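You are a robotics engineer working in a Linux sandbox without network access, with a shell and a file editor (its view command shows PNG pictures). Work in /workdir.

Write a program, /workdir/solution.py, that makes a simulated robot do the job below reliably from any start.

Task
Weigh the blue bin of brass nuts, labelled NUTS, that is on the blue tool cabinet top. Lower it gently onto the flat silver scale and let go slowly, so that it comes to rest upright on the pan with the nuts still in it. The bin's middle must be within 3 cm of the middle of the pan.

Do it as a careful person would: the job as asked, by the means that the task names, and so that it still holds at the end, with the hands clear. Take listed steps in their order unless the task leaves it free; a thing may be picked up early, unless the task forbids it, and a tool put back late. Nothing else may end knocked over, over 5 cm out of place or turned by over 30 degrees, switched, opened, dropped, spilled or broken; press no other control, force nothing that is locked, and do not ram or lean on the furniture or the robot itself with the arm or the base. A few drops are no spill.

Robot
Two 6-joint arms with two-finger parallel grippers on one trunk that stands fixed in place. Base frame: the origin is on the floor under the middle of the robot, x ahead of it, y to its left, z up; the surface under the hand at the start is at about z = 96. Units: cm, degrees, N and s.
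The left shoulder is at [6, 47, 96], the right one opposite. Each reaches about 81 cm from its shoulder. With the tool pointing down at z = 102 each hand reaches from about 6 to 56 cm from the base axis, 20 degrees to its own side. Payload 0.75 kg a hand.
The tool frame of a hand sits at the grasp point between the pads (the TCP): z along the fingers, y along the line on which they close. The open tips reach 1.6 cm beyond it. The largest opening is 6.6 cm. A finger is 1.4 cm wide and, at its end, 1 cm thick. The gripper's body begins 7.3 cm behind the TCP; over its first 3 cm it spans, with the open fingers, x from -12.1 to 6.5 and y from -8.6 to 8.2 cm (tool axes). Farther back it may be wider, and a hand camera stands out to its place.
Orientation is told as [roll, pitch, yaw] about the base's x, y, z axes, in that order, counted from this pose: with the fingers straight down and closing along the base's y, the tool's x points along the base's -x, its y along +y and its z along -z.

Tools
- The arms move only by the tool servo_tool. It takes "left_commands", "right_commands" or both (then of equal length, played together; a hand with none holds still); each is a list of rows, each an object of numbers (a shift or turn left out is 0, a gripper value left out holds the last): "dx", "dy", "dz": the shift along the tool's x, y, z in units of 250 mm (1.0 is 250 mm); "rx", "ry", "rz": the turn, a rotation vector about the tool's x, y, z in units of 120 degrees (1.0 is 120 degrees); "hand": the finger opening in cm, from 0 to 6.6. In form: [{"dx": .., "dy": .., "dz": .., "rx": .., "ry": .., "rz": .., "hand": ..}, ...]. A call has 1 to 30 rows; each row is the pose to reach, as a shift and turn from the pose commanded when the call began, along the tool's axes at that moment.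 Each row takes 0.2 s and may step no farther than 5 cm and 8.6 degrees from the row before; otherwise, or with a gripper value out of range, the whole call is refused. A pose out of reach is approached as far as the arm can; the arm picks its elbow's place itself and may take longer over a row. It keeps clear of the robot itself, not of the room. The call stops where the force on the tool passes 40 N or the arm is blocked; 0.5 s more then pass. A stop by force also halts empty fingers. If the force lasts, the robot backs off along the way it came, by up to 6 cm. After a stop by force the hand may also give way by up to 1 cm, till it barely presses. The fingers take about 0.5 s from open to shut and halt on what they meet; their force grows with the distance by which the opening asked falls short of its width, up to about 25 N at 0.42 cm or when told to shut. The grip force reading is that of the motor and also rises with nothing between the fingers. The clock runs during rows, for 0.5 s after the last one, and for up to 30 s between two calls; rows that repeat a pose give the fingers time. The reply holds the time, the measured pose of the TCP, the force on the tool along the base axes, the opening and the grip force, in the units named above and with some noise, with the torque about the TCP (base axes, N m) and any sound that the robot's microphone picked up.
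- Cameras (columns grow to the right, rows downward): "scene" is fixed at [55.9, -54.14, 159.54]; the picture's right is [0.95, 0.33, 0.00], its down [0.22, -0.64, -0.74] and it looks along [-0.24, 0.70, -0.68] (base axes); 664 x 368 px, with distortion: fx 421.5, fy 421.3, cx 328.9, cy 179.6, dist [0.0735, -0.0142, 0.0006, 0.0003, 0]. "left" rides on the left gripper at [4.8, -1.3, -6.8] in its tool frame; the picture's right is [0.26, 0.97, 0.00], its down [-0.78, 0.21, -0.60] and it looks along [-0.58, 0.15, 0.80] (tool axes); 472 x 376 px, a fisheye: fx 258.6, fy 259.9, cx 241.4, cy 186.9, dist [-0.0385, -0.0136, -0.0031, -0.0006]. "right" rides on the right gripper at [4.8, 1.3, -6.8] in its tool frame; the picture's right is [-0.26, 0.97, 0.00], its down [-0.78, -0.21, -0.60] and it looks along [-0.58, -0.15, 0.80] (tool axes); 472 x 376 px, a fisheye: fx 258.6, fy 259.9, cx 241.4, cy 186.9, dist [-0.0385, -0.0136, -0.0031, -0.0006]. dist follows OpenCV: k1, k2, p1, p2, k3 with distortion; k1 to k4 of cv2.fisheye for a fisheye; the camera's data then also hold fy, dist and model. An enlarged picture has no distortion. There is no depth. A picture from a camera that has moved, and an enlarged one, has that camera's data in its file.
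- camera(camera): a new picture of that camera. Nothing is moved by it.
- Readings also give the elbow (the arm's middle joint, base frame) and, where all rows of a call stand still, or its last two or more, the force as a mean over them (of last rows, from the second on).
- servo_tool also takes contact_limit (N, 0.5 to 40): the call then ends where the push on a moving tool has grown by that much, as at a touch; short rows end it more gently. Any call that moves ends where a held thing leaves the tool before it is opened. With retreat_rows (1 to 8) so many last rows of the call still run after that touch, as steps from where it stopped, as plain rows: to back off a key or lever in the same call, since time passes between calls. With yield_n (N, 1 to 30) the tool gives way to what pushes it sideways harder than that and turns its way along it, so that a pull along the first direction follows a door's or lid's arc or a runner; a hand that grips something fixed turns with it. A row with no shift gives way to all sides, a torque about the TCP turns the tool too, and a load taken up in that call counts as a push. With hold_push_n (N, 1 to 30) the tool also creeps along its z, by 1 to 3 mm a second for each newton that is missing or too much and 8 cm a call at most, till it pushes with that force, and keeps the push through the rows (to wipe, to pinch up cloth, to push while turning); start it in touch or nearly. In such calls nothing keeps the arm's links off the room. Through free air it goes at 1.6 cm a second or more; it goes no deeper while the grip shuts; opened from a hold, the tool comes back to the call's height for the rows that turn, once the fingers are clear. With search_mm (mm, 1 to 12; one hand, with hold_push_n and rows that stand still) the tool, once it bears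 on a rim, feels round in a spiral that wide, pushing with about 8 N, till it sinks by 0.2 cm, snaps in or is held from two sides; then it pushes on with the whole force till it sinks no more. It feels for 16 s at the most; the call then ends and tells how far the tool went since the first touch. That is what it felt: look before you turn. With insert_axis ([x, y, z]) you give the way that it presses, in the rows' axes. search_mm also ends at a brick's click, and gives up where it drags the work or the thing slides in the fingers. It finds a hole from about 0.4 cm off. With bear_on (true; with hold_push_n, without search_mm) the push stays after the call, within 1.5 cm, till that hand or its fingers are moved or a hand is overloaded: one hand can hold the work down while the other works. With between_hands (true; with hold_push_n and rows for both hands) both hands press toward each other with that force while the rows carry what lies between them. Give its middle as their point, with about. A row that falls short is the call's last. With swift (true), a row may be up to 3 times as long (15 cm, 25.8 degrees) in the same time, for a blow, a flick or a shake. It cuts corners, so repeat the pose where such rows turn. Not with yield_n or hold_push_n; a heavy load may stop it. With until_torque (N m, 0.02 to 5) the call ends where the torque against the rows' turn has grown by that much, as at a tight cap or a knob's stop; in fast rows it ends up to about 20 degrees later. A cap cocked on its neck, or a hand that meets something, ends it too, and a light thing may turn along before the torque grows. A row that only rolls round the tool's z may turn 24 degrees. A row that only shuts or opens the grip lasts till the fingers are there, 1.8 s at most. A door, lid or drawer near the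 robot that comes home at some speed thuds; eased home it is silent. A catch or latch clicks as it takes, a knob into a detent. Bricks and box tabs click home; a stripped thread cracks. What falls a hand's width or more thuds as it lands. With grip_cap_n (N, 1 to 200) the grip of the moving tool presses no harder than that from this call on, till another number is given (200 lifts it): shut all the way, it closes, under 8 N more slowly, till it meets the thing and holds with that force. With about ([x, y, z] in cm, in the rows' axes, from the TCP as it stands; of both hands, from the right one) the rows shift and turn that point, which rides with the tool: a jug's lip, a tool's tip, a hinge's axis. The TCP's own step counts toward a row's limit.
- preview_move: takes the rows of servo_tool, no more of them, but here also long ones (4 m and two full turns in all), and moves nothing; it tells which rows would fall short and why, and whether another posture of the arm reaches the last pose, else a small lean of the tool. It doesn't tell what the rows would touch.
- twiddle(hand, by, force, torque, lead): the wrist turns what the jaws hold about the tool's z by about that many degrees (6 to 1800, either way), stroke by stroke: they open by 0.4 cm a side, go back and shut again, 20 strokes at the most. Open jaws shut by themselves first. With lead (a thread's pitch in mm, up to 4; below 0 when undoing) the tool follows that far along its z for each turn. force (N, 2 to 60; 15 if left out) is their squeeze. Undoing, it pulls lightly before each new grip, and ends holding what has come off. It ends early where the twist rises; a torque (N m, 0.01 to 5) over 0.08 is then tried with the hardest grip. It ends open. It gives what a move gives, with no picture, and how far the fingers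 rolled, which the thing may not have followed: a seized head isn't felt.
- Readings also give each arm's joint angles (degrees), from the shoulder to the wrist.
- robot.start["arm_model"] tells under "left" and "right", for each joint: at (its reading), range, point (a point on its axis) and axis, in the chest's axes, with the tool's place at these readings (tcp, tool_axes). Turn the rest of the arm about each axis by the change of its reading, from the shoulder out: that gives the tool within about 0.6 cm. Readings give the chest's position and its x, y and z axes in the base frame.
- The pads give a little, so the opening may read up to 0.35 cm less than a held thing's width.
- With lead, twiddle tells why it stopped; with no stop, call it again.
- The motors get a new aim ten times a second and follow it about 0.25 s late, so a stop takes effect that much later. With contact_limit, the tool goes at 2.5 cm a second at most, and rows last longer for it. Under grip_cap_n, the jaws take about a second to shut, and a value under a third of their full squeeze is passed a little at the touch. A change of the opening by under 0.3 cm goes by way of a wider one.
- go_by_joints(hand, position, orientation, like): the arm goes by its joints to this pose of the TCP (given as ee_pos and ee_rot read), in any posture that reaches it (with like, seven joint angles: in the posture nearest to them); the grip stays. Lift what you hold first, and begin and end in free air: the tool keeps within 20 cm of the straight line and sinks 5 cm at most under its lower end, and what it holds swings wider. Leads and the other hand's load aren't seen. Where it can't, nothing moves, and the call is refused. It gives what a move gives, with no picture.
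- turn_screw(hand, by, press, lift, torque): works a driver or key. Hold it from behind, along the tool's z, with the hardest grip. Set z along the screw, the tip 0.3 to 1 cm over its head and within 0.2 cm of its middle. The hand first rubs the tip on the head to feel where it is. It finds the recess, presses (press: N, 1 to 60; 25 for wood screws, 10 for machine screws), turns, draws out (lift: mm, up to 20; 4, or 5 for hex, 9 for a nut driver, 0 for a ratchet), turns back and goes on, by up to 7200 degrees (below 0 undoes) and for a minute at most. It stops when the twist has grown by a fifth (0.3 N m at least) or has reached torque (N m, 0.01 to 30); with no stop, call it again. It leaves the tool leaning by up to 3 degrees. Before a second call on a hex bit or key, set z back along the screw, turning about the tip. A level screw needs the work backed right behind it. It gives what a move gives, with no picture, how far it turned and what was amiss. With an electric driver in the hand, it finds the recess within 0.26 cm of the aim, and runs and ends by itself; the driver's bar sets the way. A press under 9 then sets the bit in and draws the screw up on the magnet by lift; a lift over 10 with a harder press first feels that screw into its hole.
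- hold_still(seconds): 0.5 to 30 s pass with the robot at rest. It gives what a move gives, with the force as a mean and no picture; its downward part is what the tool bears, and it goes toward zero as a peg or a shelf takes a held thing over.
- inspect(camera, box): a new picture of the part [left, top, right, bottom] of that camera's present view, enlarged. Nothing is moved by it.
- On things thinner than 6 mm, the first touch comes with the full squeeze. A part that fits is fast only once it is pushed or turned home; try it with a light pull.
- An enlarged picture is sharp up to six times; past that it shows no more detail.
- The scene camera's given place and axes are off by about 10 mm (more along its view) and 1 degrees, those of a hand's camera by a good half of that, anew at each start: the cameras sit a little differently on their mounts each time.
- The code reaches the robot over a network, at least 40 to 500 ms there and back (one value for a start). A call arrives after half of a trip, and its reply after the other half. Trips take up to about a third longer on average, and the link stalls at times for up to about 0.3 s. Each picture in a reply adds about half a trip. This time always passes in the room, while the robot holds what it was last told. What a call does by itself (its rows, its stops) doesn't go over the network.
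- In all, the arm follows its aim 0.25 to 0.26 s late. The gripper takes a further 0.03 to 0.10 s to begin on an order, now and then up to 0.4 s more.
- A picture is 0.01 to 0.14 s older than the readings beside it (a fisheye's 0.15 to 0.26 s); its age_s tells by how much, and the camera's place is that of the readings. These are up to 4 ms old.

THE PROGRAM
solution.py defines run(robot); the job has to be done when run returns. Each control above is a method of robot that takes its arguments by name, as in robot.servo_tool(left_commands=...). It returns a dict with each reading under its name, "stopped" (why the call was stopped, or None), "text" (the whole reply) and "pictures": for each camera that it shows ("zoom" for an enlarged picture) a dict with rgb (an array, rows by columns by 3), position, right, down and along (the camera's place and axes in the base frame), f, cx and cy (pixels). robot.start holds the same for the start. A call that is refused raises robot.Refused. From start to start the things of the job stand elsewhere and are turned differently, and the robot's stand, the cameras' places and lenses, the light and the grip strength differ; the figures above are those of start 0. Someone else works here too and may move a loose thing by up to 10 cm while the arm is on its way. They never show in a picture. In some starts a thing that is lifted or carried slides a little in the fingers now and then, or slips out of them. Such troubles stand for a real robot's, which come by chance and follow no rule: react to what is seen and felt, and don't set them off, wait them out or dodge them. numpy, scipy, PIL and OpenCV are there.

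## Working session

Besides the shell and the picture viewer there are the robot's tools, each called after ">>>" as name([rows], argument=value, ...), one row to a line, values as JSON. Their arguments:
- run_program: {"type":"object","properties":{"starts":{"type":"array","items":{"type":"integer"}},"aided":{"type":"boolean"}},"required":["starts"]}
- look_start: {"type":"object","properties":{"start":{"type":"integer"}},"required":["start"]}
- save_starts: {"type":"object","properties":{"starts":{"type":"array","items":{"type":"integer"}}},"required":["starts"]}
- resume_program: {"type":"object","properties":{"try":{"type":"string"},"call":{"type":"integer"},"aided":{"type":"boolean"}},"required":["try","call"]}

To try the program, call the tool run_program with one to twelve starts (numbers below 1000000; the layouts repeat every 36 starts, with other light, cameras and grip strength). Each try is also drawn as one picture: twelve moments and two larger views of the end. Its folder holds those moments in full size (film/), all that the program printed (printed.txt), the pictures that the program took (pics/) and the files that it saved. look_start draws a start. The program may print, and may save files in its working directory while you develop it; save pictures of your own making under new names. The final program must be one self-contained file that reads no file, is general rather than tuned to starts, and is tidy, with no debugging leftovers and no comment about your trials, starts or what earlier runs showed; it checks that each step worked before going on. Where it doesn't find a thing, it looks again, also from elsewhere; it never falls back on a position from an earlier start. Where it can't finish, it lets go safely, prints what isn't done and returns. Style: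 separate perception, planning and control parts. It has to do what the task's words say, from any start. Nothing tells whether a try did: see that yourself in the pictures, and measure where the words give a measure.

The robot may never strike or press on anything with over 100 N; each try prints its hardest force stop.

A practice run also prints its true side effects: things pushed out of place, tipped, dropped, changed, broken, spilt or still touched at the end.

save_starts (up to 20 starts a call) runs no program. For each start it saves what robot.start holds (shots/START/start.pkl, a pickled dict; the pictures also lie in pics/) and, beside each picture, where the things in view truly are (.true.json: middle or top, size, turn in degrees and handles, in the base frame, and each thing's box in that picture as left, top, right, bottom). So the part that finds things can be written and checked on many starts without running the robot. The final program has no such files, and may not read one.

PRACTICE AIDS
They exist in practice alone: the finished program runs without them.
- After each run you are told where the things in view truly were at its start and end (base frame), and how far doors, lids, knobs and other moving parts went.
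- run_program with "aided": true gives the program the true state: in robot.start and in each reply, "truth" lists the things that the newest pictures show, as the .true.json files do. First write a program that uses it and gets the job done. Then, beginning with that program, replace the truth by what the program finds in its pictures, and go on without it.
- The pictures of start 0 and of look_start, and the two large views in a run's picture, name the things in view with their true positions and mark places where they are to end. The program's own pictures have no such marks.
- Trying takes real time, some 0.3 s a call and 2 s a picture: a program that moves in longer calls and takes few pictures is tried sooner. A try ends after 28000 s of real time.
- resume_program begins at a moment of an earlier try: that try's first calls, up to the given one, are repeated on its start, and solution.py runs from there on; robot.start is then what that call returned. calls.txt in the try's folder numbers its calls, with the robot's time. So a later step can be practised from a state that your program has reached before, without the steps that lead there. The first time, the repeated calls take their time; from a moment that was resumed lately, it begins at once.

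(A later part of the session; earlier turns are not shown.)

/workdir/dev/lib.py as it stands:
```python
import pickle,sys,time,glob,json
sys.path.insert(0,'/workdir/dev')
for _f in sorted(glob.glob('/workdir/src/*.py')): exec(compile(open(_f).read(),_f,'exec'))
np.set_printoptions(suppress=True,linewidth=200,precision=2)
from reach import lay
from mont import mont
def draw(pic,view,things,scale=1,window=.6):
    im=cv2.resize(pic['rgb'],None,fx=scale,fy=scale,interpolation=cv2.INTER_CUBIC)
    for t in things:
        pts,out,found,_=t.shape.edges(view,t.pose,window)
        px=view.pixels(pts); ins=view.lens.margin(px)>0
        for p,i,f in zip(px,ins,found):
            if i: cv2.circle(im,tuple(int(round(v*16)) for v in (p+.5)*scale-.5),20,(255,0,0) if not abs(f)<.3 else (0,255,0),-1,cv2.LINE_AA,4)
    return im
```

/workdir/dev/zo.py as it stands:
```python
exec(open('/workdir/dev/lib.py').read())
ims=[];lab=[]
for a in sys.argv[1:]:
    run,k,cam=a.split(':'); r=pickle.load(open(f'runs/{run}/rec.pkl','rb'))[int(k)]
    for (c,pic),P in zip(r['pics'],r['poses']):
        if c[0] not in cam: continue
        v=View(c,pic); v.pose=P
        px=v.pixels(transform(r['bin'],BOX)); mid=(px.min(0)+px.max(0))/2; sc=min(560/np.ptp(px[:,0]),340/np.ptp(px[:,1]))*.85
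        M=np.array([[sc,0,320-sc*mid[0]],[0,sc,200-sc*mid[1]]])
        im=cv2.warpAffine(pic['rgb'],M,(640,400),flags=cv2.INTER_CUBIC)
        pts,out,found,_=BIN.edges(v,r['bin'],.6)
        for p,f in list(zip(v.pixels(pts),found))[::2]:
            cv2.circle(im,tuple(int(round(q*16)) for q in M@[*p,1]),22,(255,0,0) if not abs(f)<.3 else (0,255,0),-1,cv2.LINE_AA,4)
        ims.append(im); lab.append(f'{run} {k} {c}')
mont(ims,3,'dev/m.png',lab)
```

```bash
cd /workdir; f() { sed -E 's/ scale \[[^]]*\] [-0-9.]+//; s/ pan \(.*\)//; s/follow ok=True [0-9.]+s //; s/ free.*//' $1 | cut -c1-150; }; f runs/011_start14/log.txt | sed -n '14,112p'; echo; f runs/011_start35/log.txt | sed -n '/set_down/,$p' | head -48
```

```text
#3 bin [43.71 39.39 96.  ] [-0.   0.  -0.7] sup [0.83 0.89] [0.85 1.  ] ERR [ 0.19  0.43 -0.  ] -0.7 0.0
== convey
  43.2 l n5 [31.21, 39.14, 103.83] [0.4, -14.7, -89.4] w 0.27 33.1 T ([42.6, 38.5, 100.9], -1, 2, 96.0) 
  44.7 l n4 [30.92, 39.1, 105.36] [2.3, -14.7, -89.4] w 0.27 33.2 T ([42.4, 38.6, 102.7], 0, 1, 98.2) 
#4 bin [42.94 39.35 98.09] [ 0.7  0.4 -0.7] sup [0.86 0.96] [0.85 1.  ] ERR [ 0.16  0.43 -0.31] -0.8 -0.1
  47.6 l n4 [31.17, 38.99, 107.15] [3.0, -15.3, -89.2] w 0.27 32.7 T ([42.7, 38.5, 104.0], 0, 1, 99.6) 
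#5 bin [43.35 39.45 99.4 ] [ 0.9 -0.5 -0.5] sup [0.85 0.92] [0.85 1.  ] ERR [ 0.19  0.52 -0.3 ] -0.5 -0.0
  50.8 l n5 [30.84, 36.68, 107.8] [3.6, -15.7, -90.3] w 0.27 32.9 T ([42.4, 36.0, 104.8], -1, 1, 100.3) 
  52.5 l n5 [30.76, 34.18, 107.81] [3.3, -16.1, -91.1] w 0.27 33.5 T ([42.4, 33.3, 104.9], -2, 1, 100.3) 
  54.1 l n4 [31.08, 32.52, 108.0] [3.0, -16.2, -92.2] w 0.0 25.9 T ([42.3, 31.7, 100.4], -3, 0, 96.0) 
!! convey: the bin has slipped out
== let_go
== release
  60.1 l n26 [31.27, 32.4, 108.07] [3.2, -16.1, -92.3] w 6.58 0.0 T ([42.3, 31.7, 100.4], -3, 0, 96.0) 
== withdraw
  61.8 l n5 [31.22, 32.48, 110.45] [3.3, -16.2, -92.5] w 6.58 0.1 T ([42.3, 31.7, 100.4], -3, 0, 96.0) 
  63.6 l n5 [31.27, 32.46, 112.91] [3.3, -16.2, -92.3] w 6.58 0.2 T ([42.3, 31.7, 100.4], -3, 0, 96.0) 
  65.1 l n4 [31.39, 32.42, 115.14] [3.4, -16.2, -92.3] w 6.58 0.0 T ([42.3, 31.7, 100.4], -3, 0, 96.0) 
== survey
  69.3 l n17 [20.45, 26.01, 134.86] [-0.1, -32.2, -40.1] w 6.58 0.1 T ([42.3, 31.7, 100.4], -3, 0, 96.0) 
#6 survey ok=True 2.1s bin [42.84 32.11 96.  ] [-0.   0.  -1.9] sup [0.5  0.97 0.88] [1.   0.85 1.  ] ERR [0.11 0.14 0.  ] 1.0 0.0
== grasp left tilt 15 goal [42.66  4.66 97.8 ] [  0.   -0.  -14.9]
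  76.7 l n17 [31.41, 32.32, 109.86] [0.3, -15.0, -92.0] w 6.58 0.0 T ([42.3, 31.7, 100.4], -3, 0, 96.0) 
#7 bin [42.95 32.3  96.  ] [ 0.   0.  -3.1] sup [0.86 0.98] [0.85 1.  ] ERR [ 0.22  0.34 -0.  ] -0.2 0.0
  79.8 l n5 [31.41, 32.37, 107.05] [-0.1, -14.8, -91.8] w 6.58 0.1 T ([42.3, 31.7, 100.4], -3, 0, 96.0) 
  81.5 l n5 [31.34, 32.51, 104.47] [-0.1, -14.6, -91.7] w 6.58 0.0 T ([42.3, 31.7, 100.4], -3, 0, 96.0) 
  83.1 l n4 [31.21, 32.48, 102.75] [0.1, -15.3, -92.0] w 6.58 0.0 T ([42.3, 31.7, 100.4], -3, 0, 96.0) 
#8 bin [42.93 32.29 96.  ] [-0.   0.  -3.1] sup [0.87 0.9 ] [0.85 1.  ] ERR [ 0.2   0.33 -0.  ] -0.2 0.0
== pinch
  89.3 l n20 [31.39, 32.53, 102.62] [0.6, -15.3, -92.2] w 0.33 33.3 T ([42.9, 31.5, 100.4], -4, 0, 96.0) 
#9 bin [43.46 32.06 96.  ] [ 0.   0.  -4.5] sup [0.86 0.88] [0.85 1.  ] ERR [ 0.13  0.29 -0.01] -0.5 0.0
== convey
  92.5 l n5 [30.59, 32.22, 103.68] [-0.1, -14.5, -90.0] w 0.26 32.8 T ([42.0, 31.6, 101.0], -2, 2, 96.1) 
  94.1 l n4 [30.56, 31.95, 105.8] [3.6, -15.5, -90.5] w 0.26 33.2 T ([42.2, 31.4, 103.9], -1, 1, 99.2) 
#10 bin [42.9  32.07 99.23] [ 0.1 -1.7 -1.7] sup [0.78 0.93] [0.85 1.  ] ERR [ 0.14  0.4  -0.28] -0.8 0.7
  97.2 l n5 [30.29, 29.77, 107.19] [5.2, -16.0, -92.1] w 0.0 25.6 T ([41.7, 29.8, 100.4], -1, 0, 96.0) 
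  98.2 l n5 [30.26, 29.72, 107.17] [5.2, -16.0, -92.1] w 0.0 25.4 T ([41.7, 29.8, 100.4], -1, 0, 96.0) ['stopped in row 1 (left hand): the held thing 
!! convey: the left arm was stopped (stopped in row 1 (left hand): the held thing left the tool; the commanded pose is now the measured one)
== let_go
== release
  104.6 l n26 [30.27, 29.77, 107.17] [5.1, -15.8, -92.1] w 6.57 0.1 T ([41.7, 29.8, 100.4], -1, 0, 96.0) 
== withdraw
  106.3 l n5 [30.18, 29.78, 109.66] [5.1, -16.0, -92.2] w 6.57 0.0 T ([41.7, 29.8, 100.4], -1, 0, 96.0) 
  108.1 l n5 [30.23, 29.81, 112.25] [5.3, -16.1, -92.3] w 6.57 0.0 T ([41.7, 29.8, 100.4], -1, 0, 96.0) 
  109.7 l n4 [30.17, 29.91, 114.17] [5.3, -15.8, -91.8] w 6.57 0.1 T ([41.7, 29.8, 100.4], -1, 0, 96.0) 
== survey
  113.6 l n16 [20.54, 26.04, 134.82] [0.1, -32.5, -40.6] w 6.57 0.0 T ([41.7, 29.8, 100.4], -1, 0, 96.0) 
#11 survey ok=True 4.0s bin [42.27 30.36 96.  ] [ 0.   0.  -1.3] sup [0.58 0.98 1.  ] [1.   0.85 1.  ] ERR [0.14 0.29 0.  ] -0.4 0.0
== grasp left tilt 15 goal [42.66  4.66 97.8 ] [  0.   -0.  -14.9]
  122.9 l n17 [30.94, 30.46, 109.81] [0.2, -14.7, -90.7] w 6.57 0.1 T ([41.7, 29.8, 100.4], -1, 0, 96.0) 
#12 bin [42.28 30.41 96.  ] [ 0.   0.  -1.4] sup [0.88 1.  ] [0.85 1.  ] ERR [ 0.15  0.35 -0.  ] -0.4 0.0
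  126.4 l n5 [30.96, 30.51, 107.12] [-0.1, -14.4, -90.9] w 6.57 0.1 T ([41.7, 29.8, 100.4], -1, 0, 96.0) 
  128.1 l n5 [30.79, 30.57, 104.59] [-0.3, -14.7, -91.5] w 6.57 0.1 T ([41.7, 29.8, 100.4], -1, 0, 96.0) 
  129.7 l n4 [30.74, 30.59, 102.53] [0.2, -14.8, -91.0] w 6.57 0.2 T ([41.7, 29.8, 100.4], -1, 0, 96.0) 
#13 bin [42.29 30.4  96.  ] [ 0.  -0.  -1.2] sup [0.88 0.91] [0.85 1.  ] ERR [ 0.16  0.34 -0.  ] -0.3 0.0
== pinch
  136.3 l n20 [30.79, 30.56, 102.36] [0.7, -15.2, -91.1] w 0.28 32.6 T ([42.3, 29.6, 100.5], -3, 0, 96.0) 
#14 bin [42.94 30.18 96.  ] [ 0.   0.  -3.2] sup [0.83 0.9 ] [0.85 1.  ] ERR [ 0.21  0.32 -0.1 ] -0.2 0.0
== convey
  139.7 l n5 [29.86, 30.42, 103.66] [0.3, -14.5, -89.7] w 0.26 32.7 T ([41.4, 29.7, 101.5], -1, 2, 96.6) 
  141.3 l n4 [29.79, 30.36, 105.38] [3.7, -15.1, -89.7] w 0.26 33.4 T ([41.4, 29.8, 103.9], 0, 2, 99.2) 
#15 bin [42.2  30.47 99.27] [ 0.4 -1.9 -1.2] sup [0.76 0.84] [0.85 1.  ] ERR [ 0.22  0.38 -0.24] -1.3 -0.0
  144.5 l n5 [29.77, 28.08, 107.02] [5.5, -16.1, -91.8] w 0.01 26.0 T ([41.5, 27.6, 100.4], -2, 0, 96.0) 
  145.4 l n5 [29.76, 28.03, 107.0] [5.5, -16.0, -91.8] w 0.01 26.1 T ([41.5, 27.6, 100.4], -2, 0, 96.0) ['stopped in row 1 (left hand): the held thing
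!! convey: the left arm was stopped (stopped in row 1 (left hand): the held thing left the tool; the commanded pose is now the measured one)
== let_go
== release
  151.6 l n26 [29.77, 28.06, 107.04] [5.4, -16.0, -91.9] w 6.58 0.0 T ([41.5, 27.6, 100.4], -2, 0, 96.0) 
== withdraw
  153.3 l n5 [29.65, 28.07, 109.51] [5.3, -16.1, -91.9] w 6.58 0.1 T ([41.5, 27.6, 100.4], -2, 0, 96.0) 
  155.2 l n5 [29.65, 28.11, 112.11] [6.0, -16.3, -92.3] w 6.58 0.0 T ([41.5, 27.6, 100.4], -2, 0, 96.0) 
  156.7 l n4 [29.74, 28.1, 113.93] [5.5, -16.1, -92.0] w 6.58 0.1 T ([41.5, 27.6, 100.4], -2, 0, 96.0) 
== survey
  160.7 l n16 [20.57, 26.17, 134.94] [-0.7, -32.0, -39.6] w 6.58 0.0 T ([41.5, 27.6, 100.4], -2, 0, 96.0) 
#16 survey ok=True 3.5s bin [42.06 28.05 96.01] [ 0.   0.  -1.6] sup [0.7  0.99 1.  ] [1.   0.85 1.  ] ERR [0.13 0.19 0.  ] 0.3 0.0
== grasp left tilt 15 goal [42.66  4.66 97.8 ] [  0.   -0.  -14.9]
  169.5 l n17 [30.55, 28.16, 109.95] [0.6, -14.8, -91.5] w 6.58 0.1 T ([41.5, 27.6, 100.4], -2, 0, 96.0) 
#17 bin [42.05 28.1  96.  ] [ 0.  -0.  -1.7] sup [0.9 1. ] [0.85 1.  ] ERR [ 0.12  0.24 -0.  ] 0.2 0.0
  172.8 l n5 [30.71, 28.26, 107.34] [0.4, -14.9, -91.5] w 6.58 0.1 T ([41.5, 27.6, 100.4], -2, 0, 96.0) 
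  174.5 l n5 [30.66, 28.39, 104.78] [0.3, -14.8, -91.3] w 6.58 0.2 T ([41.5, 27.6, 100.4], -2, 0, 96.0) 
  176.1 l n4 [30.41, 28.4, 102.6] [0.2, -15.0, -91.6] w 6.58 0.0 T ([41.5, 27.6, 100.4], -2, 0, 96.0) 
#18 bin [42.06 28.09 96.  ] [ 0.  -0.  -1.7] sup [0.88 0.9 ] [0.85 1.  ] ERR [ 0.13  0.23 -0.  ] 0.3 0.0
== pinch
  182.6 l n20 [30.51, 28.35, 102.41] [0.1, -14.9, -91.8] w 0.31 33.0 T ([42.0, 27.2, 100.4], -4, 0, 96.0) 
#19 bin [42.67 27.74 96.  ] [ 0.   0.  -3.8] sup [0.88 0.85] [0.85 1.  ] ERR [ 0.23  0.28 -0.1 ] 0.1 0.0
== convey
  185.9 l n5 [29.65, 28.19, 103.35] [-0.2, -14.3, -89.9] w 0.26 32.7 T ([41.2, 27.4, 101.0], -2, 2, 96.1) 
  187.4 l n4 [29.6, 28.05, 105.58] [3.0, -14.6, -90.4] w 0.26 33.0 T ([41.2, 27.4, 103.9], -1, 1, 99.2) 
#20 bin [42.   28.   99.15] [ 0.2 -1.2 -2.3] sup [0.77 0.74] [0.85 1.  ] ERR [ 0.17  0.33 -0.35] -1.4 0.2
  190.5 l n5 [29.44, 25.87, 106.85] [4.3, -15.4, -91.8] w 0.26 33.2 T ([41.1, 24.9, 105.5], -2, 3, 100.5) 
  192.3 l n5 [30.04, 23.58, 106.57] [2.7, -14.8, -92.9] w 0.26 32.7 T ([41.7, 22.3, 104.8], -4, 1, 100.2) 
  193.6 l n2 [29.9, 22.67, 106.45] [1.2, -14.8, -92.5] w 0.26 33.1 T ([41.5, 21.4, 104.4], -4, 0, 99.9) 
#21 bin [42.24 22.18 99.66] [ 0.6 -0.2 -4.4] sup [0.84 0.88] [0.85 0.95] ERR [ 0.28  0.47 -0.35] -0.5 0.7
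  196.7 l n5 [30.06, 20.26, 106.64] [1.3, -15.1, -94.4] w 0.26 32.9 T ([41.6, 18.6, 104.6], -6, 0, 100.1) 
  198.4 l n5 [30.19, 17.68, 106.64] [0.9, -15.3, -96.3] w 0.26 32.9 T ([41.6, 15.6, 104.5], -8, 1, 99.9) 
#22 bin [42.34 16.28 99.8 ] [-0.5  0.3 -7.9] sup [0.9  0.81] [0.82 0.84] ERR [ 0.32  0.45 -0.3 ] -0.0 -0.4
  201.4 l n5 [30.2, 15.15, 106.56] [1.0, -15.0, -98.1] w 0.26 33.4 T ([41.6, 12.7, 104.5], -9, 1, 99.9) 
  203.2 l n5 [30.54, 12.74, 106.51] [1.1, -14.7, -100.1] w 0.26 33.6 T ([41.8, 9.9, 104.5], -11, 1, 99.9) 
#23 bin [ 42.27  10.28 100.05] [ -0.6   1.5 -11. ] sup [0.89 0.84] [0.51 0.58] ERR [ 0.14  0.23 -0.06] -0.0 1.6

== set_down
  60.0 l n2 [36.07, 9.5, 105.5] [2.0, -12.5, -105.9] w 0.27 28.7 T ([47.1, 6.9, 103.4], -15, 3, 98.4) 
#9 bin [47.51  6.43 99.21] [  0.4   0.2 -17.7] sup [0.74 0.73] [0.42 0.55] ERR [ 0.24 -0.14  0.21] -2.2 -2.6
  62.1 l n3 [35.92, 9.24, 105.51] [1.1, -12.8, -103.3] w 0.27 28.2 T ([47.0, 7.1, 103.2], -13, 3, 98.1) 
#10 bin [47.06  6.63 99.11] [ -0.    2.8 -12.8] sup [0.8  0.81] [0.42 0.57] ERR [ 0.09 -0.15  0.3 ] 0.7 -0.2
  64.3 l n3 [36.27, 9.31, 104.6] [2.3, -12.6, -106.5] w 0.27 28.5 T ([47.3, 6.6, 102.6], -16, 2, 97.7) 
  65.3 l n2 [36.18, 9.66, 104.49] [2.5, -12.6, -106.8] w 0.27 28.9 T ([47.2, 6.9, 102.6], -16, 2, 97.8) 
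  66.4 l n2 [36.13, 9.84, 104.68] [2.4, -12.4, -106.1] w 0.27 28.1 T ([47.2, 7.2, 102.7], -15, 3, 97.8) 
  67.5 l n2 [36.28, 10.0, 104.92] [2.4, -12.4, -105.9] w 0.27 28.5 T ([47.3, 7.4, 102.9], -15, 3, 98.0) 
  68.6 l n2 [36.25, 9.97, 105.0] [2.5, -12.5, -105.9] w 0.27 28.8 T ([47.3, 7.4, 103.0], -15, 2, 98.1) 
#11 bin [47.73  7.   98.82] [  0.3  -0.  -16.8] sup [0.76 0.82] [0.42 0.57] ERR [ 0.14 -0.05  0.12] -1.3 -1.7
  71.1 l n3 [35.99, 9.46, 106.54] [3.0, -13.4, -105.1] w 0.27 29.0 T ([47.1, 7.0, 104.6], -14, 1, 99.9) 
  72.4 l n3 [35.91, 9.35, 106.56] [2.7, -13.7, -104.8] w 0.27 28.3 T ([47.0, 7.0, 104.6], -14, 1, 99.9) 
  73.7 l n3 [35.78, 9.44, 105.93] [1.9, -13.2, -104.3] w 0.27 28.2 T ([46.9, 7.1, 103.8], -13, 2, 98.8) 
  74.7 l n2 [35.89, 9.34, 105.18] [1.1, -12.6, -104.2] w 0.27 28.7 T ([46.9, 7.1, 102.9], -14, 3, 97.7) 
  75.8 l n2 [35.88, 9.35, 105.37] [1.0, -12.5, -104.3] w 0.27 28.3 T ([46.9, 7.0, 103.1], -14, 3, 97.9) 
#12 bin [46.95  6.57 98.94] [  0.3   2.9 -13.8] sup [0.8 0.8] [0.42 0.55] ERR [ 0.09 -0.13  0.23] 0.6 -0.1
  78.3 l n3 [36.44, 9.33, 104.46] [2.5, -12.6, -106.8] w 0.27 28.3 T ([47.5, 6.6, 102.6], -16, 2, 97.8) 
  79.6 l n3 [36.18, 9.85, 104.56] [2.4, -12.5, -106.5] w 0.27 28.8 T ([47.2, 7.1, 102.6], -16, 2, 97.8) 
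  80.7 l n2 [36.11, 9.95, 104.72] [2.2, -12.2, -106.3] w 0.27 28.3 T ([47.2, 7.3, 102.7], -16, 3, 97.8) 
  81.8 l n2 [36.22, 9.92, 104.95] [2.5, -12.4, -105.7] w 0.27 28.3 T ([47.3, 7.4, 102.9], -15, 3, 98.0) 
#13 bin [47.72  6.89 98.78] [  0.4  -0.3 -17.2] sup [0.74 0.78] [0.43 0.57] ERR [ 0.21 -0.16  0.18] -1.7 -1.5
  84.2 l n3 [36.11, 9.53, 106.35] [2.5, -13.4, -103.7] w 0.27 28.4 T ([47.2, 7.4, 104.3], -13, 2, 99.5) 
  85.5 l n3 [35.68, 9.33, 106.63] [2.3, -13.4, -104.0] w 0.27 28.6 T ([46.8, 7.1, 104.6], -13, 2, 99.7) 
  86.8 l n3 [35.85, 9.08, 105.94] [1.7, -13.2, -103.8] w 0.27 28.6 T ([47.0, 6.9, 103.8], -13, 2, 98.8) 
  87.9 l n2 [35.94, 9.26, 105.48] [1.2, -12.6, -103.5] w 0.27 28.0 T ([47.0, 7.1, 103.2], -13, 3, 98.0) 
#14 bin [47.07  6.62 99.03] [  0.    2.6 -13.1] sup [0.8 0.8] [0.41 0.57] ERR [ 0.09 -0.15  0.22] 0.4 -0.4
  90.5 l n3 [36.47, 9.57, 104.49] [2.3, -12.2, -106.7] w 0.27 28.4 T ([47.5, 6.8, 102.6], -16, 3, 97.8) 
  91.8 l n3 [36.32, 9.8, 104.54] [2.3, -12.2, -106.6] w 0.27 28.4 T ([47.3, 7.0, 102.6], -16, 3, 97.8) 
  92.9 l n2 [36.17, 9.87, 104.76] [2.0, -12.3, -105.7] w 0.27 28.1 T ([47.2, 7.3, 102.7], -15, 3, 97.8) 
  94.0 l n2 [36.16, 9.9, 104.81] [2.0, -12.3, -105.7] w 0.27 28.7 T ([47.2, 7.3, 102.7], -15, 3, 97.8) 
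  95.1 l n2 [36.13, 9.87, 105.18] [2.6, -12.5, -105.8] w 0.27 28.5 T ([47.2, 7.3, 103.2], -15, 2, 98.3) 
#15 bin [47.65  6.92 98.94] [  0.3  -0.4 -17.3] sup [0.76 0.79] [0.42 0.57] ERR [ 0.24 -0.02  0.14] -1.8 -1.5
  97.7 l n3 [35.8, 9.38, 107.02] [2.9, -13.4, -104.3] w 0.27 28.6 T ([46.9, 7.1, 105.1], -13, 1, 100.4) 
  99.0 l n3 [35.81, 9.12, 106.56] [2.3, -13.6, -104.2] w 0.27 28.5 T ([46.9, 6.8, 104.5], -13, 2, 99.7) 
  100.3 l n3 [35.97, 9.04, 105.7] [1.4, -13.0, -103.6] w 0.27 28.7 T ([47.0, 6.9, 103.5], -13, 3, 98.4) 
#16 bin [47.51  6.25 99.27] [ -0.5   0.  -16.9] sup [0.73 0.64] [0.42 0.57] ERR [ 0.35 -0.24  0.27] -3.4 -2.5
== touch_down
  103.2 l n5 [35.94, 9.08, 105.31] [1.1, -12.9, -103.5] w 0.27 28.5 T ([47.0, 6.9, 103.0], -13, 3, 97.9) 
  104.9 l n5 [36.03, 9.03, 104.97] [1.3, -12.9, -103.4] w 0.27 28.7 T ([47.1, 6.9, 102.8], -13, 3, 97.7) 
  106.6 l n5 [36.14, 8.99, 104.5] [1.6, -13.0, -103.7] w 0.28 29.0 T ([47.3, 6.7, 102.5], -13, 2, 97.8) 
  108.2 l n5 [36.2, 8.93, 104.13] [1.9, -13.1, -103.8] w 0.33 30.1 T ([47.4, 6.7, 102.4], -13, 1, 97.8) 
  109.9 l n5 [36.2, 8.95, 104.09] [2.4, -13.4, -103.9] w 0.3 29.8 T ([47.4, 6.7, 102.3], -13, 1, 97.8) 
  111.6 l n5 [36.22, 9.05, 103.96] [2.3, -13.3, -103.9] w 0.27 29.3 T ([47.4, 6.8, 102.2], -13, 0, 97.8) 
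  114.0 l n8 [36.14, 9.19, 104.15] [2.1, -13.1, -104.0] w 0.3 29.0 T ([47.3, 6.8, 102.3], -13, 0, 97.8) 
#17 bin [47.79  6.64 97.8 ] [ -0.    0.  -14.6] sup [0.74 0.8 ] [0.42 0.55] ERR [ 0.31  0.21 -0.1 ] -1.1 0.0
== release
  121.9 l n26 [36.18, 9.17, 104.18] [2.3, -13.1, -104.3] w 6.58 0.0 T ([47.4, 6.8, 102.2], -14, 0, 97.8) 
```

```bash
cd /workdir; python3 dev/zo.py 011_start35:9:rs 011_start35:10:rs 011_start35:16:rs 011_start28:13:ls 011_start14:23:r
```

```text
(no output)
```

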